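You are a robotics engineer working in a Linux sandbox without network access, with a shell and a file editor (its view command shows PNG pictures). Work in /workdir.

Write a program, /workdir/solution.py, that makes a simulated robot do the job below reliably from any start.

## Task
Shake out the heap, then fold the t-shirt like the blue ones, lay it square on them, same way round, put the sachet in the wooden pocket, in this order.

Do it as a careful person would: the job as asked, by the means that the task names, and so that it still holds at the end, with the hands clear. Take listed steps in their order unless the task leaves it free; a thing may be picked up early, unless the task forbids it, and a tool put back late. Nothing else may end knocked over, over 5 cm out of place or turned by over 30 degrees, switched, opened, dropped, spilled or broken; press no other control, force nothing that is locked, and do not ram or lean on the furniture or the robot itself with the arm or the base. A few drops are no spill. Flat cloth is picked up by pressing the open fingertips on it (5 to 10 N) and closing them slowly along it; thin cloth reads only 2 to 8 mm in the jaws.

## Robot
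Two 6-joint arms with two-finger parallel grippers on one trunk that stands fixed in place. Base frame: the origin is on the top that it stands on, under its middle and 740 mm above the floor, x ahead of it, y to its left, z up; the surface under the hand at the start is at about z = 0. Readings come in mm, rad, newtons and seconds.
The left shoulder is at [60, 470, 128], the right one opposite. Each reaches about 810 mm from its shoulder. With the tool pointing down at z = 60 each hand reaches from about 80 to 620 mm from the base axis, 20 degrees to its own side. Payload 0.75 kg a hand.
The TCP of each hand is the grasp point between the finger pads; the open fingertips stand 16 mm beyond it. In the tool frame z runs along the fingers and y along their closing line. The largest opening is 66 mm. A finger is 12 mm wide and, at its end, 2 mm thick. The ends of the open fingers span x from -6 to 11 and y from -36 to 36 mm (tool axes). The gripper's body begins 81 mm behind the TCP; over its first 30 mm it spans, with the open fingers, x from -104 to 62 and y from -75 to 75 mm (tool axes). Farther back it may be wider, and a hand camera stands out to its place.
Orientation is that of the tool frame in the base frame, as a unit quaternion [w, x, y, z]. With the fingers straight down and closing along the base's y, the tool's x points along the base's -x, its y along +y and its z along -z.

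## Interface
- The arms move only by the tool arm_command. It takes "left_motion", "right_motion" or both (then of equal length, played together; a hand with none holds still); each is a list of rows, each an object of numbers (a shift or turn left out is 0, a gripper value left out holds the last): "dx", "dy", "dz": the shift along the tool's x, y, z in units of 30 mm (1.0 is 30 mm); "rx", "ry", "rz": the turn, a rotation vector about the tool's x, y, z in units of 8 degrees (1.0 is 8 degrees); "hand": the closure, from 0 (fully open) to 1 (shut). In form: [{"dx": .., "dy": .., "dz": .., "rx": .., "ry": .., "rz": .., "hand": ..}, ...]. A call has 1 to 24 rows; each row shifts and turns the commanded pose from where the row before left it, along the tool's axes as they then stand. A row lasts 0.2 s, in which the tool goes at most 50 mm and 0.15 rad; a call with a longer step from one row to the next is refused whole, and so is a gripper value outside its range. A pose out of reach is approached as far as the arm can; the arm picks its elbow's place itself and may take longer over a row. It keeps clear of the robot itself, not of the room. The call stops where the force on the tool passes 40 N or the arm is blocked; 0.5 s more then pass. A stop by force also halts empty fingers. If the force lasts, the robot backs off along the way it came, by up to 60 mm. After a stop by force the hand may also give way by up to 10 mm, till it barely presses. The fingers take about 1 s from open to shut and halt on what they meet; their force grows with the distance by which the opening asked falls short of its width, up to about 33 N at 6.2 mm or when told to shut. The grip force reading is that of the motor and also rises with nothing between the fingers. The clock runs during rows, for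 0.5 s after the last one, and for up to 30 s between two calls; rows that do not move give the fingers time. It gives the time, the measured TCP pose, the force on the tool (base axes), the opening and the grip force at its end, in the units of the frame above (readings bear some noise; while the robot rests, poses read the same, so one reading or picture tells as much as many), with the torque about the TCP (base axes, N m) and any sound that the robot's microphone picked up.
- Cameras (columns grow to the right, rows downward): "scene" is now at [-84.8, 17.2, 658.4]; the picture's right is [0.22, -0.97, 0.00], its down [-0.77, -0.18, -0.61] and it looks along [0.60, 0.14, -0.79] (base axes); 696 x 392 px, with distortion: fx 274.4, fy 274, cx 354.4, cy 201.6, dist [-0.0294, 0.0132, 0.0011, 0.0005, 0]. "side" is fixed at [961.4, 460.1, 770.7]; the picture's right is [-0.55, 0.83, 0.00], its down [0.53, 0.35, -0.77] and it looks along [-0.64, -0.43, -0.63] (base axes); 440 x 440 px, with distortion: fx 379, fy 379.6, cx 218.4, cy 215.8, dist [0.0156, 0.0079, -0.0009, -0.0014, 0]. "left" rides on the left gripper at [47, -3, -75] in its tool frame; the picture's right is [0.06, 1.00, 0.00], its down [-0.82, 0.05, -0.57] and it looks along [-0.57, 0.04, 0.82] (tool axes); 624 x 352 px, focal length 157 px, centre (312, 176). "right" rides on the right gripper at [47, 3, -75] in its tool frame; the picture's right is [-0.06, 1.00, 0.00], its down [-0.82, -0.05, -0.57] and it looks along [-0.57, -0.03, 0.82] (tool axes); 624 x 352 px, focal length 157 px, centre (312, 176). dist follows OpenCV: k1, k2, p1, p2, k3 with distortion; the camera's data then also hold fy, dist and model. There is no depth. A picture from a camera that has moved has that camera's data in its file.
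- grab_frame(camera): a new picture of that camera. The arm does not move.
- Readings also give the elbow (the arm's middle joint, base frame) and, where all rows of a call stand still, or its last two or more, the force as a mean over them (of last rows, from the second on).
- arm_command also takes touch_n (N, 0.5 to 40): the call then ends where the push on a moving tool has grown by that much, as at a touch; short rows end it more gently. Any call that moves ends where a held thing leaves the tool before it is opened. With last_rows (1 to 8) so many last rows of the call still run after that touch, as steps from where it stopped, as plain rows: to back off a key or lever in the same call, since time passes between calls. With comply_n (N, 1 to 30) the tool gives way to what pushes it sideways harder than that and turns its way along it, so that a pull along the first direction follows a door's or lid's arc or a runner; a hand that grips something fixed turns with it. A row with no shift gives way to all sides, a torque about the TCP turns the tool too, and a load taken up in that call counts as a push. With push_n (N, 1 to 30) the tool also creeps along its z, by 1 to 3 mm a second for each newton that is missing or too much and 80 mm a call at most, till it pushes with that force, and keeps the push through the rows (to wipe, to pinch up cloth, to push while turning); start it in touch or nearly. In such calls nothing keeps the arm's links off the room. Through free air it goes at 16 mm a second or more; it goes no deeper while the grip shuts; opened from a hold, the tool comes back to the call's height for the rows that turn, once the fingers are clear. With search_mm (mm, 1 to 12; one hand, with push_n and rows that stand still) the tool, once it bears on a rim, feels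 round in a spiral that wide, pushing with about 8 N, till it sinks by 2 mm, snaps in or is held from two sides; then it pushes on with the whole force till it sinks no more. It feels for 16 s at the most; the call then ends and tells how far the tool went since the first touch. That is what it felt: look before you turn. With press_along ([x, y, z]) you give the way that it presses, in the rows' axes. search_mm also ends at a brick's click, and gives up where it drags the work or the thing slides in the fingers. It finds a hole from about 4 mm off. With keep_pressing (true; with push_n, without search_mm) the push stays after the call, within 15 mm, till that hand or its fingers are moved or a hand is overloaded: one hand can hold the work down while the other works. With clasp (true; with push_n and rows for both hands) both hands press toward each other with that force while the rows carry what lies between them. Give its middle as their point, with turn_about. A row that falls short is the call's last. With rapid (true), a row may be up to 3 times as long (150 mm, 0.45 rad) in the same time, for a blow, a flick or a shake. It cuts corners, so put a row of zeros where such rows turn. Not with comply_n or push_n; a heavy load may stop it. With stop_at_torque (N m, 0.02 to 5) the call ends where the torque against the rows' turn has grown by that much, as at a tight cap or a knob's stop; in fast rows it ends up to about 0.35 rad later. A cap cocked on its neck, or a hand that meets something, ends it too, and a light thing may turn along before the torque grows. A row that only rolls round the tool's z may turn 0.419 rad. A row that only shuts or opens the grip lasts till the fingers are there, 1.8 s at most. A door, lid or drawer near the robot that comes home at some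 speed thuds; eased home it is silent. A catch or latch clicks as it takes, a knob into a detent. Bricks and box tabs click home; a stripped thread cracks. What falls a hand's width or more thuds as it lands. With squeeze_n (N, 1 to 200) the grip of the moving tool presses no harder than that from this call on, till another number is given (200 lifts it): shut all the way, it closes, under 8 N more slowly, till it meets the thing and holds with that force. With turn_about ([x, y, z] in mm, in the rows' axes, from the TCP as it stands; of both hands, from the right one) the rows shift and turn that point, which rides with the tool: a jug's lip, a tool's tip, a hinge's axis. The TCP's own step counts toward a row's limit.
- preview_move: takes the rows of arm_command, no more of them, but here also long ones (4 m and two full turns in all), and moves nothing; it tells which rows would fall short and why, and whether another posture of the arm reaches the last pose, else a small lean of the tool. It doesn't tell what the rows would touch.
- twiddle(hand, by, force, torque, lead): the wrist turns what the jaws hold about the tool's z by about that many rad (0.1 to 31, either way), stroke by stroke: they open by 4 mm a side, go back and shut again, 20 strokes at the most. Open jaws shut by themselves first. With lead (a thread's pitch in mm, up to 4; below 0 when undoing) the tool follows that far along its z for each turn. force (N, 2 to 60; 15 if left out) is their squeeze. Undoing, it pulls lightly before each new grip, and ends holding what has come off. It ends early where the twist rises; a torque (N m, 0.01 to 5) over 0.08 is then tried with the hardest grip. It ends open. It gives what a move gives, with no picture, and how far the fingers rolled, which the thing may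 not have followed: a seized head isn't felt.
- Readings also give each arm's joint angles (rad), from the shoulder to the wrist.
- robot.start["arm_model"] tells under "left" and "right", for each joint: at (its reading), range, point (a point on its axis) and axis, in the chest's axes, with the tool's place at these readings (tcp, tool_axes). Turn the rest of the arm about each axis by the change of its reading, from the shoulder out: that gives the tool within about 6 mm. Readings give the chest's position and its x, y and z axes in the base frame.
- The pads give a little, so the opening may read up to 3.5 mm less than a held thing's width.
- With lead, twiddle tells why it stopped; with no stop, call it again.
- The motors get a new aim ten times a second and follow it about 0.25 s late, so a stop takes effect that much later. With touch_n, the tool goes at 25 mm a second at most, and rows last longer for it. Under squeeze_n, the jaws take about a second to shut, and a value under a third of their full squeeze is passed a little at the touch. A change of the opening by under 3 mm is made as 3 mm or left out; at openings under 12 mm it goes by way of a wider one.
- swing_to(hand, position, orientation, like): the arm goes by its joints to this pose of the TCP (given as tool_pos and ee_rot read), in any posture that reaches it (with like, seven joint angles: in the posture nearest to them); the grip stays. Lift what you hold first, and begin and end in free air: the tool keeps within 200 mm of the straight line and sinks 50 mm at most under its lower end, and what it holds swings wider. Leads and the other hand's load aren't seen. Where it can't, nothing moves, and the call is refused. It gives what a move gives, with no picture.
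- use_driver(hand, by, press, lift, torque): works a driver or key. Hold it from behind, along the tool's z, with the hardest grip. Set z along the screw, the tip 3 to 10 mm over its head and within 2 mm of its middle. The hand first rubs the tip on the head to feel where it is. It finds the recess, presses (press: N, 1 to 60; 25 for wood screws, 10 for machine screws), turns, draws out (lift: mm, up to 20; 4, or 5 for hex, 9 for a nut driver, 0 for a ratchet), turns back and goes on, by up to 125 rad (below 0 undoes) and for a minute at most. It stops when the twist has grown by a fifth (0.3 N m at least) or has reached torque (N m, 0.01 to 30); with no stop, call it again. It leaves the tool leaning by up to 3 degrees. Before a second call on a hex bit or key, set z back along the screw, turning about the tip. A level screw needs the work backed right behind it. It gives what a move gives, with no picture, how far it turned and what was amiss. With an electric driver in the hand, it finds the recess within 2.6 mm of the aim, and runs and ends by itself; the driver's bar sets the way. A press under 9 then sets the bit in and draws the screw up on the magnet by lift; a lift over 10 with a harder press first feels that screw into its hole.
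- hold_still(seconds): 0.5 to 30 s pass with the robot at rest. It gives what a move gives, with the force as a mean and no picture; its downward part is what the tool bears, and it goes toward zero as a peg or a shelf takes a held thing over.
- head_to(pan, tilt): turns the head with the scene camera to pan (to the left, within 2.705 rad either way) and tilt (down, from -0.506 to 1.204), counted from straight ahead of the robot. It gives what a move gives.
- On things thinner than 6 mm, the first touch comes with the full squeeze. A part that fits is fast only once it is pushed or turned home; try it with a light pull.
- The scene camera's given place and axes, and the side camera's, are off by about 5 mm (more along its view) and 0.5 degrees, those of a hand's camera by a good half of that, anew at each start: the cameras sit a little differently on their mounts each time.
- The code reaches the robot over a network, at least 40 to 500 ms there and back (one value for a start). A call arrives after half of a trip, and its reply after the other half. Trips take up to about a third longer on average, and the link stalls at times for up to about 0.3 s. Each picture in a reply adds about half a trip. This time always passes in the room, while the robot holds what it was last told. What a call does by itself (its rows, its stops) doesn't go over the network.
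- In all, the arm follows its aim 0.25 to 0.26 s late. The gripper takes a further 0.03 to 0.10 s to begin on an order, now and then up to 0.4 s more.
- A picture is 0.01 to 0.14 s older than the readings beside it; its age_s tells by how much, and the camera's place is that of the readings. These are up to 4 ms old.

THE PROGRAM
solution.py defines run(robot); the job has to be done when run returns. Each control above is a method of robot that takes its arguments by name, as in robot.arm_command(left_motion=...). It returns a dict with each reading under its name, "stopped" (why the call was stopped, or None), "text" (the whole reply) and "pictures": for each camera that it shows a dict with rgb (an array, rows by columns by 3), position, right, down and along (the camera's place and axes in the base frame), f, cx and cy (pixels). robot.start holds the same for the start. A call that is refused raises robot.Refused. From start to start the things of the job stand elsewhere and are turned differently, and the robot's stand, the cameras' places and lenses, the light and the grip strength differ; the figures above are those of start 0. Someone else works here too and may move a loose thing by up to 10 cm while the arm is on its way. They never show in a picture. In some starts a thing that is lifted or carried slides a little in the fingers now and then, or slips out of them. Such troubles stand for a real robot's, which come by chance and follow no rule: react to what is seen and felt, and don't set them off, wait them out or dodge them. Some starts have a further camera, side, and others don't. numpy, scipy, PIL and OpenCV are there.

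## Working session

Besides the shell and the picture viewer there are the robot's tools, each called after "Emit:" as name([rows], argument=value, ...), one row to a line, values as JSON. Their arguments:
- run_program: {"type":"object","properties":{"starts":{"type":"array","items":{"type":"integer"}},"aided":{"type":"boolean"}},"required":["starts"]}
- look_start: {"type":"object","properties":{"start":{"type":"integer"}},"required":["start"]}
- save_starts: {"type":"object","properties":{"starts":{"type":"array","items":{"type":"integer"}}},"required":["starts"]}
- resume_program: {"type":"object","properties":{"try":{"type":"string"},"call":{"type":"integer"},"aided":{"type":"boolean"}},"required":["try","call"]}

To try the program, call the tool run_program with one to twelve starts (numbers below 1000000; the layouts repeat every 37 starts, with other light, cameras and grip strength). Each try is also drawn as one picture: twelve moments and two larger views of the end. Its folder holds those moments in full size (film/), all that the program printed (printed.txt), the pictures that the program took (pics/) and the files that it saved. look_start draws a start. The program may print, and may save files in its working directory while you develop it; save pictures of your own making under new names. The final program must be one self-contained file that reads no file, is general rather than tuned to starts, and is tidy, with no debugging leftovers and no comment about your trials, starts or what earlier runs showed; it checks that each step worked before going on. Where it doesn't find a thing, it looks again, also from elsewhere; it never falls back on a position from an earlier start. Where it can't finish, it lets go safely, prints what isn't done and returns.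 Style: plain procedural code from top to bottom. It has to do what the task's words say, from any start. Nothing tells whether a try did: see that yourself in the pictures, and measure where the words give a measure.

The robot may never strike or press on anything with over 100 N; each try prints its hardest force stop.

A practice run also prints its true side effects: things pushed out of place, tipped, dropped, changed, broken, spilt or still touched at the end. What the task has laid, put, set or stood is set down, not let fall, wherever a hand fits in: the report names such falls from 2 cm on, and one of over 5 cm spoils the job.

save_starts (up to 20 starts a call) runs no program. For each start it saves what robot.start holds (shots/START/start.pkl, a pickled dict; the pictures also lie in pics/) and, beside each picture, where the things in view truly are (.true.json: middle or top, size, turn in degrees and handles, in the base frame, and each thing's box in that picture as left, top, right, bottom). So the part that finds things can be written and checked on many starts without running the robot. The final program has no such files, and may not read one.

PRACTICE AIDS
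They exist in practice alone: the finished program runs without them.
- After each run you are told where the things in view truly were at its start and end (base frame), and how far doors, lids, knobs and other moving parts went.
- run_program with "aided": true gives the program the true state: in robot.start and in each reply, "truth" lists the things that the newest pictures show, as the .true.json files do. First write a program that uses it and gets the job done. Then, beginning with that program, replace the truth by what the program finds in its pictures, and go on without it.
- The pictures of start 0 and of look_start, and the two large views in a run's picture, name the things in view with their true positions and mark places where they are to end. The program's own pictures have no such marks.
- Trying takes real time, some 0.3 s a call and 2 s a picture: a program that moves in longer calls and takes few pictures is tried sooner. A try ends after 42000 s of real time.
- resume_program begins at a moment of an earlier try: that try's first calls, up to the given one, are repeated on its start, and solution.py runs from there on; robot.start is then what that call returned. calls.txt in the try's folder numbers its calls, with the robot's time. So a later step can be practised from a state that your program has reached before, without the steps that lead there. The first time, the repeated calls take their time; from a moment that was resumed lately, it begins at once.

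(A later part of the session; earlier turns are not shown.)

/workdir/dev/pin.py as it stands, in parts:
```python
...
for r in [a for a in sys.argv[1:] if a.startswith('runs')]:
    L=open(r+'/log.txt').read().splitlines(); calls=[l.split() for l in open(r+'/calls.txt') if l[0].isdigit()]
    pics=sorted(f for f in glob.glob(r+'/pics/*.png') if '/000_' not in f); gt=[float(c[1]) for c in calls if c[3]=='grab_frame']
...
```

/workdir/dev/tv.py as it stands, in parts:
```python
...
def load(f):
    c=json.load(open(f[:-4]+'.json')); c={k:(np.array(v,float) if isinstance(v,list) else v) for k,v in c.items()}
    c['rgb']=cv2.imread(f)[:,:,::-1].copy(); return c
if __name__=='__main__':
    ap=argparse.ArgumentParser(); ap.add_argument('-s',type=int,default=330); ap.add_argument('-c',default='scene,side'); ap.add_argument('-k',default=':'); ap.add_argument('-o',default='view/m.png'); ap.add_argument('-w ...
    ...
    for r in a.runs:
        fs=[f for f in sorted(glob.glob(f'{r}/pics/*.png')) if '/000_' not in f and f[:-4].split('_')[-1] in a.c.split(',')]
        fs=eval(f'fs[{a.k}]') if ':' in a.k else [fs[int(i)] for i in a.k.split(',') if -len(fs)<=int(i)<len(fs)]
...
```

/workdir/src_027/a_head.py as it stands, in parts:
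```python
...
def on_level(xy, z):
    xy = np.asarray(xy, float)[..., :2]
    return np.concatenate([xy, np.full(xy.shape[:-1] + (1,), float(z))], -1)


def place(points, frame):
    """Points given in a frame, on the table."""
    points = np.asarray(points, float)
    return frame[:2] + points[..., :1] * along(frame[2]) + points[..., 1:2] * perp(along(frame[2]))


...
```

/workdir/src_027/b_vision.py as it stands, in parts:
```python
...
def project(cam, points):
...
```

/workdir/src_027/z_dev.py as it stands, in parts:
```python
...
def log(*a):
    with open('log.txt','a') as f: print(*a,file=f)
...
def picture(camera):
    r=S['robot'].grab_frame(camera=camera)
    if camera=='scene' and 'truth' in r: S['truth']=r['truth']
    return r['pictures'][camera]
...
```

View /workdir/view/m.png

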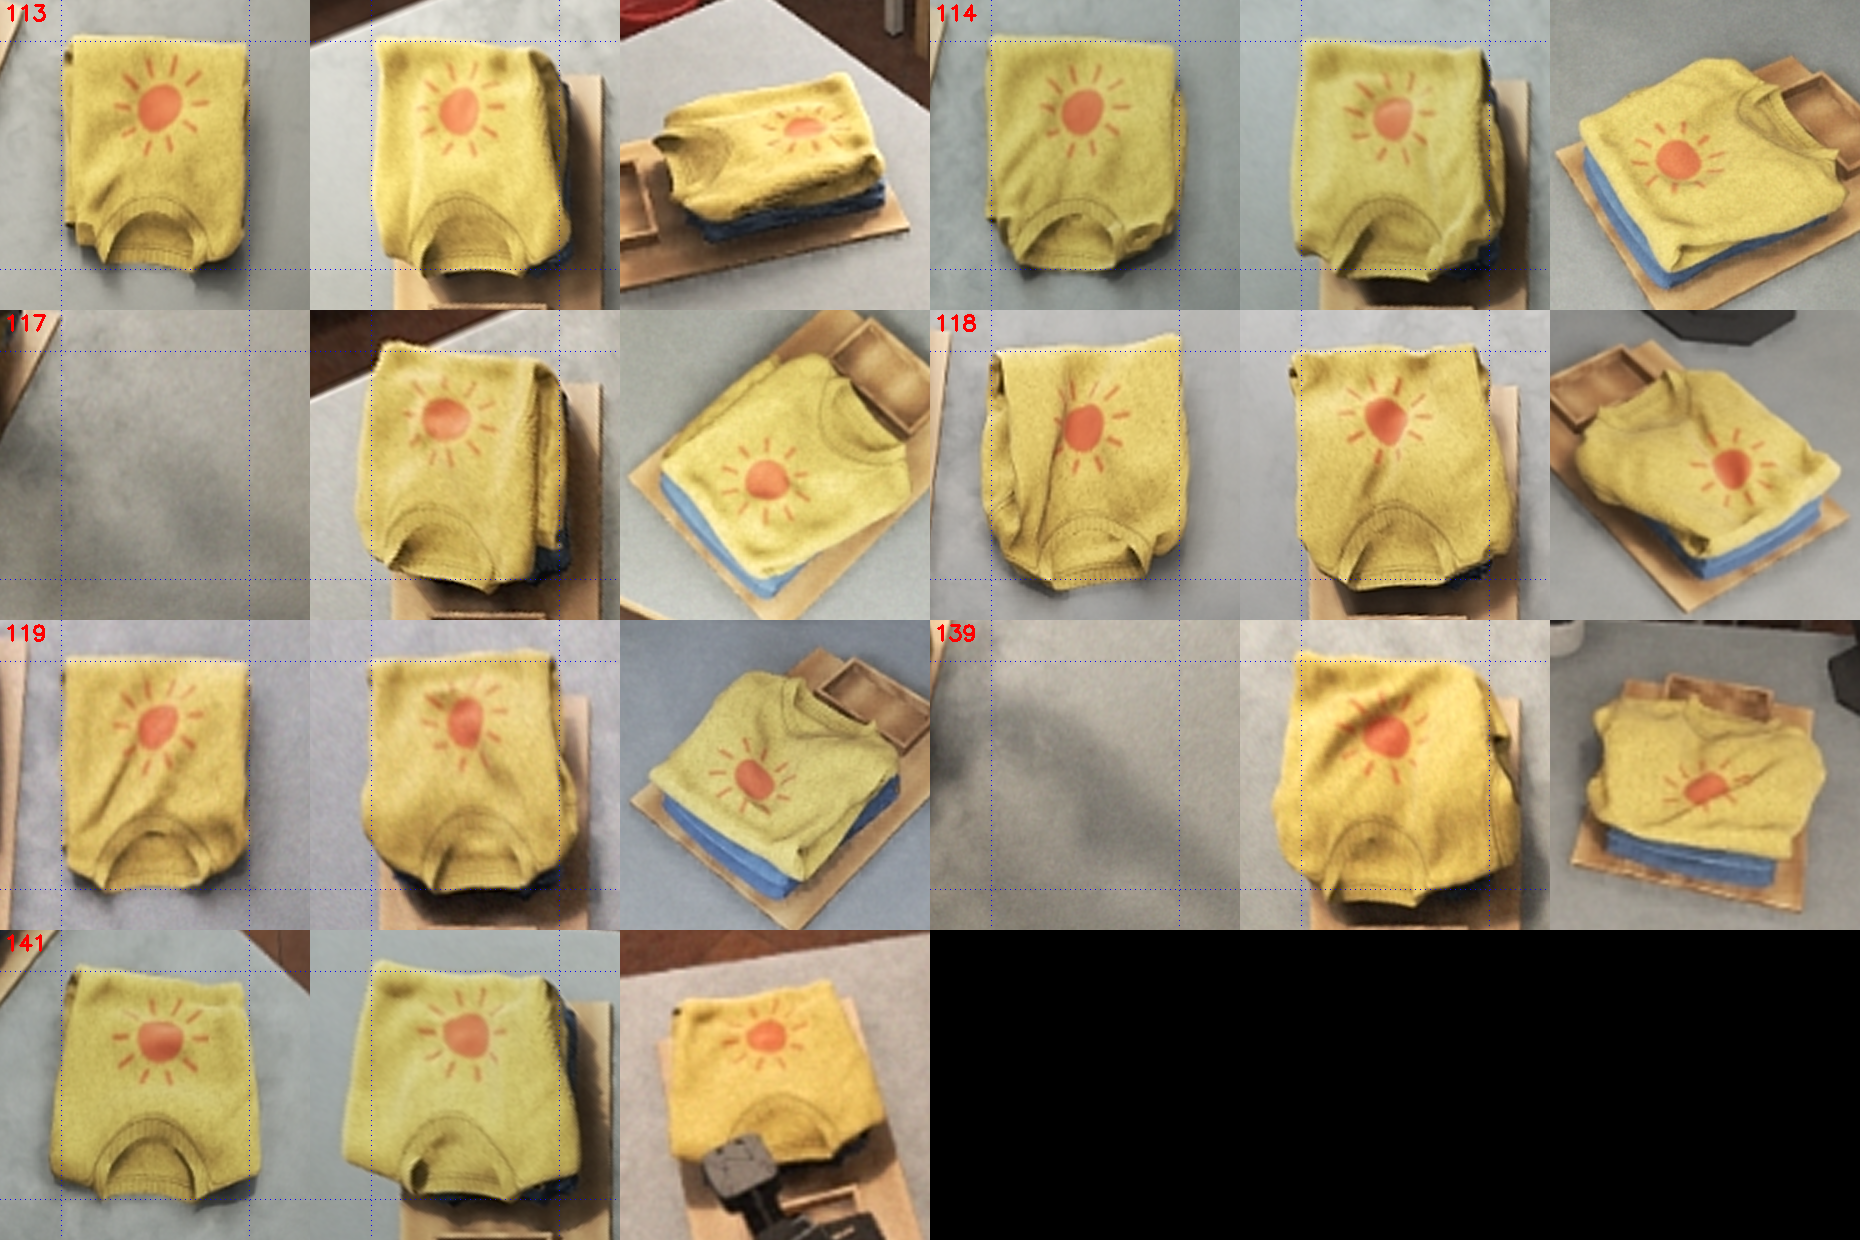

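```bash
cd /workdir; ls dev; ls runs | cut -c1-3 | uniq -c
```

```text
base2.py
base3.py
base4.py
chkp.py
cm.py
col.py
crop.py
dry.py
dry2.py
dry3.py
dry4.py
dry5.py
dry6.py
dry7.py
dryx.py
e1.py
e2.py
e3.py
eb.py
ed.py
edit27.py
ex.py
exp1.py
fake.py
fin.py
fin2.py
fin3.py
h13.py
hang.py
hang2.py
hc.py
job3.py
job4.py
job_s.py
layouts.py
lays.py
lays2.py
lib.py
mk.sh
mont.py
offs.py
overview.py
packs.py
pin.py
prof.py
ps.py
pst.py
rs.py
run007.py
runner.py
seq.py
sheet.py
sq.py
strips.py
t1.py
t10.py
t2.py
t3.py
t4.py
t5.py
t6.py
t7.py
t8.py
t9.py
task.py
task2.py
task3.py
task4.py
tops.py
tv.py
vision.py
vision2.py
wstat.py
zoom.py
      1 004
      1 005
      4 006
     12 007
      1 008
      1 009
     12 010
      4 011
      8 012
      8 013
      8 014
      1 015
      1 016
      1 017
     12 018
      1 019
     12 020
     12 021
      1 022
      1 023
      1 024
     12 025
      1 026
     12 027
```

```bash
cd /workdir/runs; for r in 113 114 117 141; do cat 027_start$r/printed.txt | tail -5 | cut -c1-400; grep -A1 "on pile" 027_start$r/log.txt | tail -1| cut -c1-700; done; ls 027_start113 027_start113/film
```

```text
      truth {'centre': [365.0, 231.0, 63.0], 'corners': [[230.0, 195.0, 66.0], [421.0, 128.0, 68.0], [491.0, 276.0, 62.0], [294.0, 354.0, 61.0]], 'top_z': 86.0, 'own_corners': [[268.0, 244.0, 54.0], [307.0, 295.0, 58.0], [320.0, 223.0, 73.0], [385.0, 172.0, 67.0]], 'lies_open': 0.28, 'neck': [253.0, 277.0, 51.0]}
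      truth {'centre': [364.0, 218.0, 63.0], 'corners': [[235.0, 175.0, 61.0], [426.0, 105.0, 72.0], [486.0, 276.0, 56.0], [293.0, 347.0, 53.0]], 'top_z': 89.0, 'own_corners': [[279.0, 223.0, 55.0], [325.0, 285.0, 70.0], [314.0, 233.0, 55.0], [361.0, 119.0, 58.0]], 'lies_open': 0.31, 'neck': [248.0, 268.0, 52.0]}
      truth {'centre': [356.0, 224.0, 63.0], 'corners': [[217.0, 213.0, 67.0], [408.0, 110.0, 66.0], [476.0, 246.0, 71.0], [316.0, 357.0, 49.0]], 'top_z': 86.0, 'own_corners': [[262.0, 203.0, 60.0], [322.0, 299.0, 57.0], [294.0, 216.0, 66.0], [358.0, 179.0, 58.0]], 'lies_open': 0.29, 'neck': [257.0, 293.0, 51.0]}
Not done: the t-shirt is on the pile, but its edges are not square with it.
      truth {'centre': [476.0, 158.0, 61.0], 'corners': [[487.0, 300.0, 64.0], [335.0, 133.0, 54.0], [484.0, 31.0, 61.0], [610.0, 160.0, 64.0]], 'top_z': 85.0, 'own_corners': [[390.0, 201.0, 62.0], [449.0, 248.0, 63.0], [438.0, 184.0, 66.0], [433.0, 192.0, 55.0]], 'lies_open': 0.3, 'neck': [391.0, 230.0, 51.0]}
027_start113:
calls.txt
film
film.png
log.txt
pics
printed.txt
solution.py

027_start113/film:
00_0s.png
01_11s.png
02_50s.png
03_72s.png
04_95s.png
05_128s.png
06_138s.png
07_159s.png
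08_170s.png
09_182s.png
10_226s.png
11_226s.png
```

```bash
cd /workdir/runs; cat ../dev/strips.py | head -40; for r in 027_*; do echo "=== $r"; awk '/== .* strip/{p=1} p{print} /== .* packet/{p=0}' $r/log.txt | grep -vE "truth|\[down\]|^   lag|edge|match" | awk '/\[pinch\]|\[landed\]/{k=2; print; next} /^    [lr] tip/{if(k>0){print; k--}; next} {print}' | cut -c1-230; done | head -150
```

```text
"""strips.py runs..: flat shirt, after waist, strip, packet, in the strip's frame with guide lines"""
import sys,re,glob; sys.path.insert(0,'/workdir/dev'); sys.path.insert(0,'/workdir')
from tv import load
import numpy as np, cv2, os, solution as m
m.log=lambda *a:None
rows=[]
for r in sys.argv[1:]:
    L=open(r+'/log.txt').read(); g=re.findall(r'strip \[([^\]]*)\]',L)
    if not g: continue
    fr=np.array(g[-1].split(),float)
    fs=sorted(glob.glob(r+'/pics/*_scene.png'))[1:]; cams=[load(f) for f in fs]; m.S['table']=m.find_table(cams[0]); pick={}
    for f,c in zip(fs,cams):
        sh=m.find_shirt(c)
        if sh is None: continue
        P=m.to_frame(m.GRID[sh],fr); ln=np.ptp(P[:,0]); w=np.ptp(P[:,1]); w0=np.ptp(P[P[:,0]<80,1]) if (P[:,0]<80).any() else 0
        k='flat' if ln>390 and w0>270 else 'waist' if ln>390 and w>290 else 'strip' if ln>390 and w<290 else 'packet' if 190<ln<280 and w<250 and abs(P[:,0].max()-425)<25 else None
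        if k and not(k=='packet' and k in pick): pick[k]=c
    ims=[]
    for k in os.environ.get('K','strip,packet').split(','):
        u0=170 if k=='packet' else -20; W=250 if k in('flat','waist') else 135
        uu,vv=np.meshgrid(np.arange(450,u0,-1.),np.arange(W,-W,-1.),indexing='ij')
        if k not in pick: ims.append(np.zeros(uu.shape+(3,),np.uint8)); continue
        im=cv2.remap(pick[k]['rgb'],m.project(pick[k],m.on_level(m.place(np.stack([uu,vv],-1),fr),6)),None,cv2.INTER_CUBIC)[:,:,::-1].copy()
        for v in(-94,94): im[::4,W+v]=(255,0,0)
        cv2.putText(im,r.split('start')[-1],(4,16),0,0.55,(0,0,255),2); ims.append(im)
    w=max(i.shape[1] for i in ims); rows.append(np.vstack([np.pad(i,((0,0),(0,w-i.shape[1]),(0,0))) for i in ims]))
n=int(os.environ.get('N',6))
while len(rows)%n: rows.append(rows[0]*0)
cv2.imwrite('/workdir/view/m.png',np.vstack([np.hstack(rows[i:i+n]) for i in range(0,len(rows),n)]))
=== 027_start112
== 108.6 strip [341.8 -71.3  -8.4] [-207.  228.] [(20, 81, 80), (60, 81, 82), (100, 83, 81), (140, 82, 81), (180, 78, 81), (220, 77, 80), (260, 77, 77), (300, 75, 71), (340, 70, 71), (380, 65, 73)]
   corner left 228 68
   corner right 221 73
   unreachable? left [588. -77.  21.] [-0.71672086  1.27528404  0.29310887 -0.44251914  0.78649508  0.43074946]
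   STOPPED 113.8 None ['left hand out of reach, approached as far as the arm can: row 3 (row 3: joint 2 at its end (1 is at the shoulder); short by 5.0 mm and 0.0 rad)']
   unreachable? left [582. -76.  -7.] [-0.7223224   1.22124938  0.49458288 -0.51488136  0.65292286  0.52619927]
[pinch] t=118.4
    l tip=[576.9 -81.4  17.8] err=[16.8  7.9 26.9] F=[8.2, -2.7, 13.1] w=1.6 g=22.5
    r tip=[ 550.2 -145.4    9.3] err=[16.1 -2.1 24.7] F=[5.0, -0.7, 16.5] w=3.3 g=21.9
   MISSED ['left']
   no reach left [[583. -71.  -8.]
 [587. -78.  50.]]
   unreachable? left [573. -94.  21.] None
   STOPPED 124.0 None ['left hand out of reach, approached as far as the arm can: row 2 (row 2: joint 2 at its end (1 is at the shoulder); short by 3.0 mm and 0.07 rad)']
   STOPPED 124.9 None ['left hand out of reach, approached as far as the arm can: row 1 (row 1: joint 2 at its end (1 is at the shoulder); short by 5.0 mm and 0.192 rad)']
   MISHAP RuntimeError: a place is out of reach
[mishap] t=124.9
   STOPPED 127.4 stopped in row 2 (left hand): the force on the tool passed its limit at 40 N (the readings are from after the stop); the commanded pose is now the measured one []
   reset left [-2.  1. -3.] [0.236, -0.934, 0.0, 2.128, 0.072, 1.606, -0.183]
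   reset right [-2. -1. -3.] [0.251, -0.934, 0.0, 2.129, 0.061, 1.604, -0.169]
== 132.4 packet [427. 401.] [-201.  228.]
== 132.4 strip [346.5 -74.6  -9.3] [-206.  224.] [(20, 79, 82), (60, 80, 82), (100, 82, 81), (140, 82, 81), (180, 81, 80), (220, 81, 80), (260, 80, 79), (300, 78, 76), (340, 74, 77), (380, 66, 77)]
   corner left 200 70
   corner right 224 77
   unreachable? left [579. -90.  21.] [-0.73620771  1.15465074  0.59583095 -0.64774278  0.53714611  0.64771929]
   unreachable? left [579. -91.   4.] [-0.73697209  1.19227086  0.57914434 -0.66879676  0.52012629  0.67193304]
[pinch] t=141.2
    l tip=[ 569.4 -100.6   20.5] err=[12.3  3.9 19.3] F=[6.4, -2.4, 11.4] w=4.7 g=22.3
    r tip=[ 548.5 -155.4    9.2] err=[10.2 -5.1  7.7] F=[4.4, -2.5, 14.8] w=3.6 g=22.2
   hem [-203.   -2.] drag [61.  0.] {'left': array([169.18249476,  42.37133428]), 'right': array([190.50088564, -58.55709227])} 56.464213273381816
   hem now [-148.  -12.]
[landed] t=149.3
    l tip=[208.9 -28.9  15.4] err=[ 0.7 -0.1  1.4] F=[-0.9, 1.7, 6.1] w=4.4 g=21.6
    r tip=[ 181.6 -107.8   15.3] err=[ 1.2 -0.2  1.3] F=[1.3, 0.9, 2.4] w=3.5 g=21.6
== 154.6 packet [237. 213.] [-189.   54.]
=== 027_start113
== 106.5 strip [336.4 -53.6  -0.6] [-210.  223.] [(20, 82, 84), (60, 84, 86), (100, 87, 86), (140, 85, 83), (180, 83, 82), (220, 82, 82), (260, 80, 82), (300, 81, 81), (340, 79, 77), (380, 75, 80)]
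   corner left 221 75
   corner right 216 80
[pinch] t=115.8
    l tip=[536.   -7.3   1.8] err=[17.8  1.3 26.6] F=[9.4, -3.9, 14.4] w=2.4 g=27.9
    r tip=[ 536.8 -118.5    4.5] err=[14.3 -1.1 18.3] F=[8.6, 0.8, 12.8] w=2.1 g=27.8
   hem [-207.   -1.] drag [78.  0.] {'left': array([190.08383038,  56.49080931]), 'right': array([189.28755071, -56.46883231])} 62.47982081028188
   hem now [-140.   15.]
[landed] t=124.0
    l tip=[182.   17.6  20.4] err=[ 2.7 -1.5  6.4] F=[0.7, 0.1, 1.7] w=2.4 g=28.1
    r tip=[ 176.4 -106.7   21.4] err=[3.9 2.1 7.4] F=[0.3, 0.7, 2.4] w=1.8 g=28.2
== 128.2 packet [224. 228.] [-176.   61.]
=== 027_start114
== 123.9 strip [336.7 -58.3  -1.4] [-209.  229.] [(20, 86, 84), (60, 87, 87), (100, 88, 89), (140, 85, 88), (180, 84, 85), (220, 84, 82), (260, 83, 81), (300, 82, 80), (340, 81, 81), (380, 76, 82)]
   corner left 218 75
   corner right 209 82
[pinch] t=134.4
    l tip=[536.8 -10.9   6. ] err=[12.4  2.3 15.3] F=[10.4, -3.7, 10.5] w=2.0 g=33.3
    r tip=[ 524.1 -123.4    3.5] err=[16.4 -2.7 23.1] F=[8.2, 0.4, 16.5] w=2.3 g=32.7
   hem [-206.    0.] drag [76.  0.] {'left': array([187.07932846,  54.57437492]), 'right': array([176.95222923, -59.72212224])} 63.148248578906234
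   hem now [-143.   16.]
[landed] t=142.8
    l tip=[188.7  18.8  23.4] err=[ 4.2 -3.8  9.4] F=[1.2, -0.8, 2.6] w=1.8 g=33.3
    r tip=[ 180.1 -106.7   20.5] err=[2.7 0.4 6.5] F=[0.1, 1.1, 2.4] w=2.0 g=33.0
== 147.1 packet [216. 238.] [-187.   58.]
=== 027_start115
== 117.8 strip [339.3 -46.    2.1] [-209.  227.] [(20, 89, 81), (60, 90, 85), (100, 88, 90), (140, 87, 90), (180, 86, 87), (220, 86, 85), (260, 84, 82), (300, 83, 81), (340, 79, 79), (380, 74, 80)]
   corner left 225 72
   corner right 217 81
[pinch] t=127.4
    l tip=[548.8  -1.3   7.3] err=[16.7  3.2 25.5] F=[9.3, -2.4, 14.6] w=3.0 g=25.7
    r tip=[549.1 -92.9   6.2] err=[15.1 -3.4 18.6] F=[7.9, 1.6, 13.3] w=1.9 g=25.9
   hem [-206.    3.] drag [73.  0.] {'left': array([195.88224043,  48.75724324]), 'right': array([192.6698354 , -56.74965994])} 58.75345158913541
   hem now [-140.   30.]
[landed] t=135.8
    l tip=[182.6  30.   22.2] err=[ 3.7 -1.1  8.2] F=[0.4, -1.1, 2.5] w=2.3 g=26.3
    r tip=[185.1 -77.1  19.3] err=[3.9 1.2 5.3] F=[0.4, 0.4, 2.1] w=1.1 g=26.0
== 142.7 packet [216. 220.] [-159.   71.]
=== 027_start116
=== 027_start117
== 106.8 strip [297.7 -49.2   1.3] [-210.  227.] [(20, 82, 85), (60, 83, 82), (100, 84, 81), (140, 79, 80), (180, 80, 80), (220, 79, 79), (260, 76, 76), (300, 79, 75), (340, 86, 76), (380, 65, 79)]
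   corner left 227 68
   corner right 223 79
[pinch] t=116.2
    l tip=[501.3  -4.5   9.3] err=[14.1 -0.3 23.7] F=[6.9, -1.4, 12.8] w=3.2 g=32.9
    r tip=[503.9 -95.9   6.6] err=[15.4 -0.1 23.4] F=[6.5, 0.0, 15.7] w=2.3 g=32.9
   hem [-207.   -1.] drag [100.   0.] {'left': array([195.47329935,  40.        ]), 'right': array([190.00621007, -61.14505647])} 56.57252823744808
   hem now [-110.   15.]
[landed] t=124.8
    l tip=[165.9  23.9  21.6] err=[ 3.2 -0.7  7.6] F=[0.8, -1.7, 2.3] w=3.2 g=32.5
    r tip=[170.6 -90.1  20.3] err=[3.7 1.4 6.3] F=[0.3, -0.1, 2.6] w=2.3 g=33.2
== 128.8 packet [214. 238.] [-151.   88.]
=== 027_start118
== 209.8 strip [328.7 -53.4   2.7] [-213.  224.] [(20, 86, 88), (60, 90, 94), (100, 93, 96), (140, 95, 95), (180, 95, 93), (220, 93, 91), (260, 92, 89), (300, 89, 89), (340, 87, 89), (380, 84, 89)]
   corner left 213 83
   corner right 210 88
[pinch] t=217.8
    l tip=[ 5.103e+02  2.180e+01 -5.000e-01] err=[15.3  1.6 24.1] F=[7.3, -1.4, 13.9] w=2.1 g=32.8
    r tip=[ 532.3 -103.4    8.8] err=[15.6  1.7 21.6] F=[9.0, 2.0, 14.4] w=2.5 g=33.3
   hem [-212.   -1.] drag [90.  0.] {'left': array([186.66069399,  60.35088726]), 'right': array([185.40049667, -67.22482885])} 69.7878580589603
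   hem now [-132.  -11.]
[landed] t=225.4
    l tip=[175.5   5.5  22.7] err=[ 3.2 -1.   8.7] F=[0.4, -1.2, 3.7] w=2.1 g=32.6
    r tip=[ 185.7 -138.    19.2] err=[3.8 4.2 5.2] F=[0.9, 1.1, 2.6] w=1.9 g=33.0
== 229.1 packet [238. 233.] [-186.   62.]
=== 027_start119
== 171.4 strip [334.  -49.8  -2.5] [-215.  227.] [(20, 84, 86), (60, 86, 89), (100, 89, 90), (140, 91, 90), (180, 89, 89), (220, 88, 88), (260, 88, 88), (300, 88, 87), (340, 85, 87), (380, 81, 84)]
   corner left 214 80
   corner right 215 85
[pinch] t=179.9
    l tip=[526.9 -13.4   9.1] err=[19.1  3.2 25.8] F=[8.2, -2.1, 15.0] w=3.0 g=32.5
    r tip=[ 524.1 -123.1    5.2] err=[13.9  0.3 19. ] F=[8.1, 0.2, 13.6] w=1.9 g=33.4
   hem [-212.   -1.] drag [84.  0.] {'left': array([183.68226438,  57.04048771]), 'right': array([189.04034379, -66.16049624])} 67.60049197406363
   hem now [-137.    5.]
[landed] t=188.1
    l tip=[176.3  20.3  20.7] err=[ 3.7 -1.4  6.7] F=[0.3, 0.0, 2.1] w=3.0 g=33.2
    r tip=[ 169.1 -101.    20.9] err=[3.7 3.6 6.9] F=[0.2, 0.7, 2.3] w=1.5 g=32.0
== 191.9 packet [230. 237.] [-178.   63.]
=== 027_start120
=== 027_start121
== 321.0 strip [308.9 -65.7  -0. ] [-205.  225.] [(20, 90, 88), (60, 90, 91), (100, 94, 94), (140, 94, 92), (180, 92, 91), (220, 90, 89), (260, 88, 87), (300, 86, 84), (340, 82, 82), (380, 76, 76)]
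   corner left 221 75
   corner right 221 76
Traceback (most recent call last):
  File "solution.py", line 1568, in run
    try: _run(robot); log('end',S['reading']['time_s'])
         ~~~~^^^^^^^
  File "solution.py", line 1496, in run
    if not fold_onto_pile():
           ~~~~~~~~~~~~~~^^
  File "solution.py", line 1385, in fold_onto_pile
    shirt, frame = fold_in_half(shirt, frame)
                   ~~~~~~~~~~~~^^^^^^^^^^^^^^
  File "solution.py", line 1211, in fold_in_half
    fold_shoulders(shirt, frame)
    ~~~~~~~~~~~~~~^^^^^^^^^^^^^^
  File "solution.py", line 1178, in fold_shoulders
    hover(grips, surface + 38)
    ~~~~~^^^^^^^^^^^^^^^^^^^^^
  File "solution.py", line 804, in hover
    go(ways)
    ~~^^^^^^
  File "solution.py", line 299, in go
    insist(play(route(ways, pace, spin)))
           ~~~~^^^^^^^^^^^^^^^^^^^^^^^^^
  File "solution.py", line 1549, in play
    if S['reading']['time_s']>S.get('cap',CAP): raise TimeUp
                                                ^^^^^^^^^^^^
<run_path>.TimeUp

=== 027_start139
== 149.7 strip [324.6 -41.2   6.8] [-211.  227.] [(20, 91, 90), (60, 91, 94), (100, 93, 97), (140, 96, 99), (180, 99, 95), (220, 100, 93), (260, 98, 92), (300, 94, 93), (340, 89, 94), (380, 83, 91)]
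   corner left 216 81
```

```bash
cd /workdir/runs; K=flat,waist,strip N=4 python3 ../dev/strips.py 027_start{112,113,114,115} ; cp ../view/m.png ../view/a.png; N=10 python3 ../dev/strips.py 027_start{112,113,114,115,117,118,119,121,139,141}; python3 - <<'E'
import cv2
a=cv2.imread('/workdir/view/m.png'); print(a.shape); cv2.imwrite('/workdir/view/m.png',cv2.resize(a,None,fx=.72,fy=.72,interpolation=cv2.INTER_AREA))
E
for r in 027_start139 027_start141; do echo "=== $r"; awk '/== .* strip/{p=1} p{print} /== .* packet/{p=0}' $r/log.txt | grep -vE "truth|\[down\]|^   lag|edge|match" | awk '/\[pinch\]|\[landed\]/{k=2; print; next} /^    [lr] tip/{if(k>0){print; k--}; next} {print}' | cut -c1-200; done
```

```text
(750, 2700, 3)
=== 027_start139
== 149.7 strip [324.6 -41.2   6.8] [-211.  227.] [(20, 91, 90), (60, 91, 94), (100, 93, 97), (140, 96, 99), (180, 99, 95), (220, 100, 93), (260, 98, 92), (300, 94, 93), (340, 89, 94), (380, 83, 91)]
   corner left 216 81
   corner right 209 89
[pinch] t=156.6
    l tip=[498.1  53.8  -1. ] err=[11.2  9.6  6.8] F=[0.7, 7.5, 5.9] w=0.0 g=26.0
    r tip=[536.9 -86.1   9.6] err=[13.8 -7.4  9.5] F=[9.3, 1.8, 12.9] w=2.9 g=32.8
   MISSED ['left']
[pinch] t=165.0
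    l tip=[510.5  39.8   2. ] err=[ 9.5  2.5 17.7] F=[-2.0, 5.4, 8.1] w=0.0 g=25.8
   MISSED ['left']
    l tip=[513.8  57.1   8.8] err=[3.2 0.4 6.9] F=[0.9, -0.7, 1.1] w=49.0 g=0.1
[pinch] t=173.2
    l tip=[514.8  52.9  -2.2] err=[21.9 15.  15.1] F=[4.1, 8.9, 15.5] w=0.0 g=24.6
   MISSED ['left']
   MISHAP RuntimeError: the fingers get no hold of the t-shirt
[mishap] t=175.0
    l tip=[488.5  31.3   4.5] err=[-4.4 -6.5 -2.3] F=[3.1, -7.4, 4.0] w=47.7 g=0.0
== 180.2 packet [431. 407.] [-204.  229.]
== 180.2 strip [327.2 -50.1   5.6] [-206.  228.] [(20, 93, 88), (60, 93, 92), (100, 96, 96), (140, 98, 99), (180, 99, 99), (220, 101, 98), (260, 100, 97), (300, 94, 95), (340, 86, 93), (380, 66, 88)]
   corner left 216 68
   corner right 213 87
[pinch] t=188.3
    l tip=[5.095e+02 1.210e+01 3.000e-01] err=[10.8  0.6 19.2] F=[3.3, 0.1, 9.4] w=1.7 g=32.4
    r tip=[534.2 -99.3   9.7] err=[13.4 -6.8  9.5] F=[9.3, 1.7, 12.8] w=3.0 g=32.8
   MISSED ['left']
[pinch] t=195.8
    l tip=[5.03e+02 2.54e+01 4.00e-01] err=[15.6 11.3  8.2] F=[2.9, 6.5, 6.4] w=0.0 g=25.5
   MISSED ['left']
    l tip=[499.5  33.6  10.1] err=[3.8 0.9 7.9] F=[2.4, -1.0, 2.3] w=48.8 g=0.1
[pinch] t=204.2
    l tip=[499.7  28.2  -1.9] err=[22.4 14.3 15.4] F=[6.2, 7.1, 12.0] w=0.0 g=25.5
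   MISSED ['left']
   MISHAP RuntimeError: the fingers get no hold of the t-shirt
[mishap] t=206.0
    l tip=[474.    8.7   5. ] err=[-3.3 -5.1 -2.1] F=[-0.1, -3.4, 2.9] w=48.4 g=0.2
== 211.0 packet [427. 396.] [-199.  229.]
== 211.0 strip [329.4 -58.2   4.3] [-201.  229.] [(20, 95, 86), (60, 94, 93), (100, 96, 96), (140, 99, 99), (180, 101, 100), (220, 102, 99), (260, 101, 97), (300, 94, 95), (340, 80, 94), (380, 68, 88)
   corner left 199 68
   corner right 216 86
[pinch] t=219.1
    l tip=[509.8  20.7  -1.1] err=[26.1 16.9 15.8] F=[7.1, 8.8, 14.3] w=0.0 g=23.1
    r tip=[ 536.2 -106.3    9.2] err=[14.6 -6.1 10.9] F=[8.9, 1.1, 13.8] w=3.2 g=33.1
   MISSED ['left']
[pinch] t=227.4
    l tip=[502.4   4.2   1.2] err=[11.7  2.6 17.4] F=[0.8, 3.5, 10.2] w=1.8 g=33.1
   hem [-199.    1.] drag [76.  0.] {'left': array([168.59806395,  46.07163717]), 'right': array([180.40095427, -63.16267467])} 60.617155918373314
   hem now [-138.  -33.]
[landed] t=234.9
    l tip=[167.4 -36.3  19.1] err=[4.5 0.5 5.1] F=[-0.3, 1.3, 1.0] w=1.8 g=32.7
    r tip=[ 190.7 -164.2   15.5] err=[ 4.1 -1.6  1.5] F=[1.3, 0.7, 2.5] w=2.9 g=33.1
== 238.8 packet [248. 219.] [-195.   60.]
=== 027_start141
== 115.2 strip [308.2  58.1   2.1] [-211.  224.] [(20, 77, 84), (60, 84, 87), (100, 86, 88), (140, 89, 88), (180, 89, 86), (220, 88, 87), (260, 86, 84), (300, 83, 82), (340, 75, 81), (380, 74, 77)]
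   corner left 222 74
   corner right 222 77
[pinch] t=124.7
    l tip=[515.4 112.8   6.1] err=[12.7  0.9 14.7] F=[7.2, 0.0, 12.3] w=3.1 g=32.3
    r tip=[533.4  16.5  13.1] err=[14.9 -2.7 25.2] F=[10.3, 3.4, 13.4] w=2.2 g=33.0
   hem [-209.   -3.] drag [100.   0.] {'left': array([192.9359543 ,  53.56643728]), 'right': array([193.87843026, -57.9665967 ])} 61.76651698932517
   hem now [-118.   -2.]
[landed] t=133.8
    l tip=[181.4 106.4  18.7] err=[ 4.  -1.9  4.7] F=[0.2, -0.3, 2.8] w=2.6 g=32.4
    r tip=[184.7  -2.9  24.4] err=[ 1.7  1.3 10.4] F=[0.7, 1.8, 2.5] w=2.2 g=33.3
== 138.0 packet [240. 233.] [-151.   92.]
```

View /workdir/view/m.png

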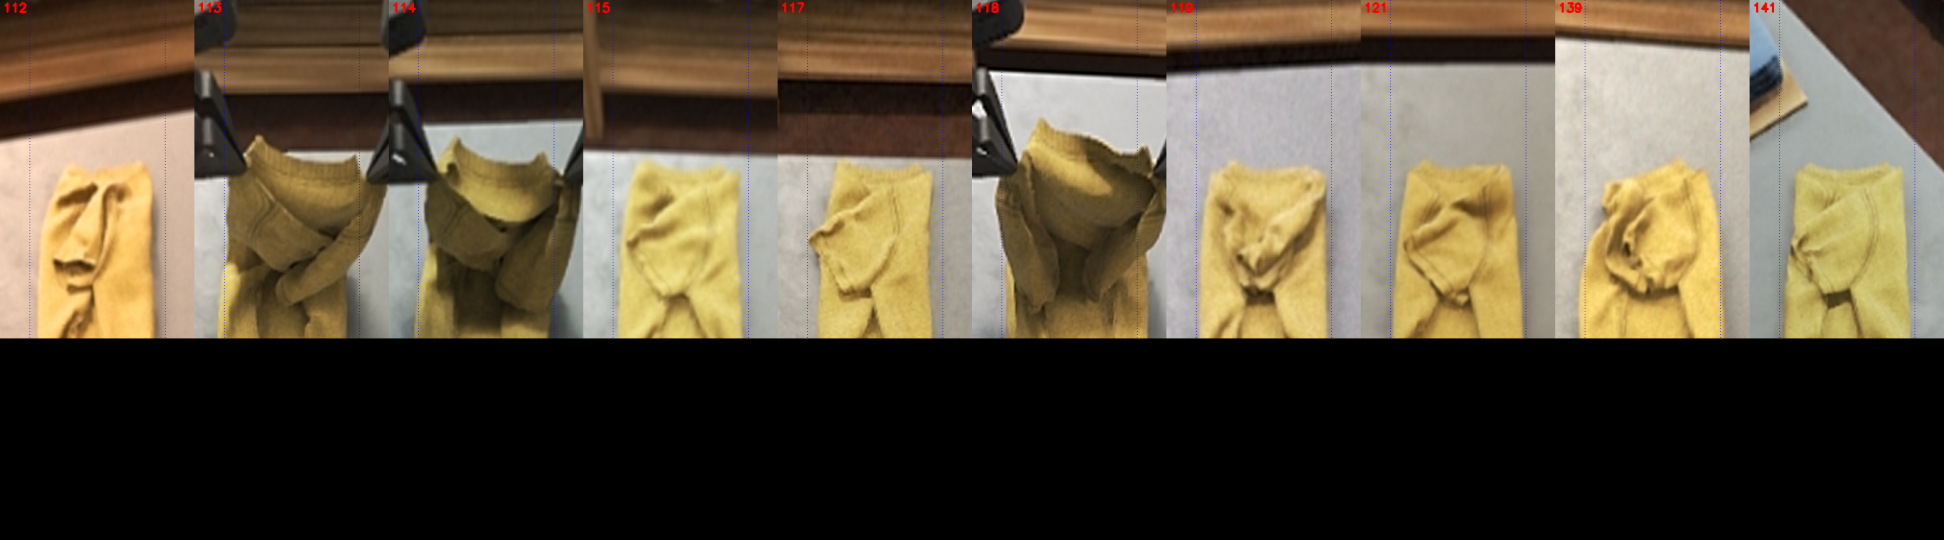

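```bash
cd /workdir/runs; cat > ../dev/st2.py <<'E'
"""st2.py runs..: per run: flat, after waist, strip, mid-carry, packet in the strip frame (uses order of hand pictures)"""
import sys,re,glob; sys.path.insert(0,'/workdir/dev'); sys.path.insert(0,'/workdir')
from tv import load
import numpy as np, cv2, os, solution as m
m.log=lambda *a:None
def times(r):
    g=[float(t[1]) for t in (l.split() for l in open(r+'/calls.txt')) if len(t)>3 and t[3]=='grab_frame']
    fs=[f for f in sorted(glob.glob(r+'/pics/*.png')) if '/000_' not in f]
    return list(zip(g,fs))
def at(r,t,cam='scene',k=0):
    T=[(a,f) for a,f in times(r) if cam in f]; i=int(np.argmin([abs(a-0.2-t) for a,f in T])); return T[min(i+k,len(T)-1)][1]
if __name__=='__main__':
  rows=[]; s=float(os.environ.get('S',1.5))
  for r in sys.argv[1:]:
    L=open(r+'/log.txt').read(); g=re.findall(r'== ([\d.]+) strip \[([^\]]*)\]',L)
    if not g: continue
    ts=float(g[0][0]); fr=np.array(g[0][1].split(),float)
    w=[float(x) for x in re.findall(r'== ([\d.]+) sides waist',L) if float(x)<=ts]; c=[float(x) for x in re.findall(r'== ([\d.]+) sides cuff',L) if float(x)<=ts]
    p=[float(x) for x in re.findall(r'== ([\d.]+) packet',L)]
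    F={'flat':lambda:at(r,w[-2]),'waist':lambda:at(r,w[-1]),'strip':lambda:at(r,ts),'mid':lambda:at(r,p[-1],k=-1),'packet':lambda:at(r,p[-1])}
    for k in os.environ.get('K','flat,waist,strip,mid,packet').split(','):
        W=250 if k in('flat','waist') else 135
        uu,vv=np.meshgrid(np.arange(270,-240,-s),np.arange(W,-W,-s),indexing='ij')
        try: cam=load(F[k]())
        except Exception: rows.append(np.zeros(uu.shape+(3,),np.uint8)); continue
        im=cv2.remap(cam['rgb'],m.project(cam,m.on_level(m.place(np.stack([uu,vv],-1),fr),6)),None,cv2.INTER_CUBIC)[:,:,::-1].copy()
        for v in(-94,94): im[::4,int((W+v)/s)]=(255,0,0)
        cv2.putText(im,r.split('start')[-1],(4,16),0,0.55,(0,0,255),2); rows.append(im)
  out=[[]]
  for im in rows:
    if sum(x.shape[1] for x in out[-1])+im.shape[1]>int(os.environ.get('W',1900)): out.append([])
    out[-1].append(im)
  out=[np.hstack(o) for o in out]; w=max(o.shape[1] for o in out)
  cv2.imwrite('/workdir/view/m.png',np.vstack([np.pad(o,((0,0),(0,w-o.shape[1]),(0,0))) for o in out]))
E
K=flat,waist,strip,packet S=1.45 W=2140 python3 ../dev/st2.py 027_start{112,113,114,115,117,118,119,121,139,141}
```

```text
(no output)
```

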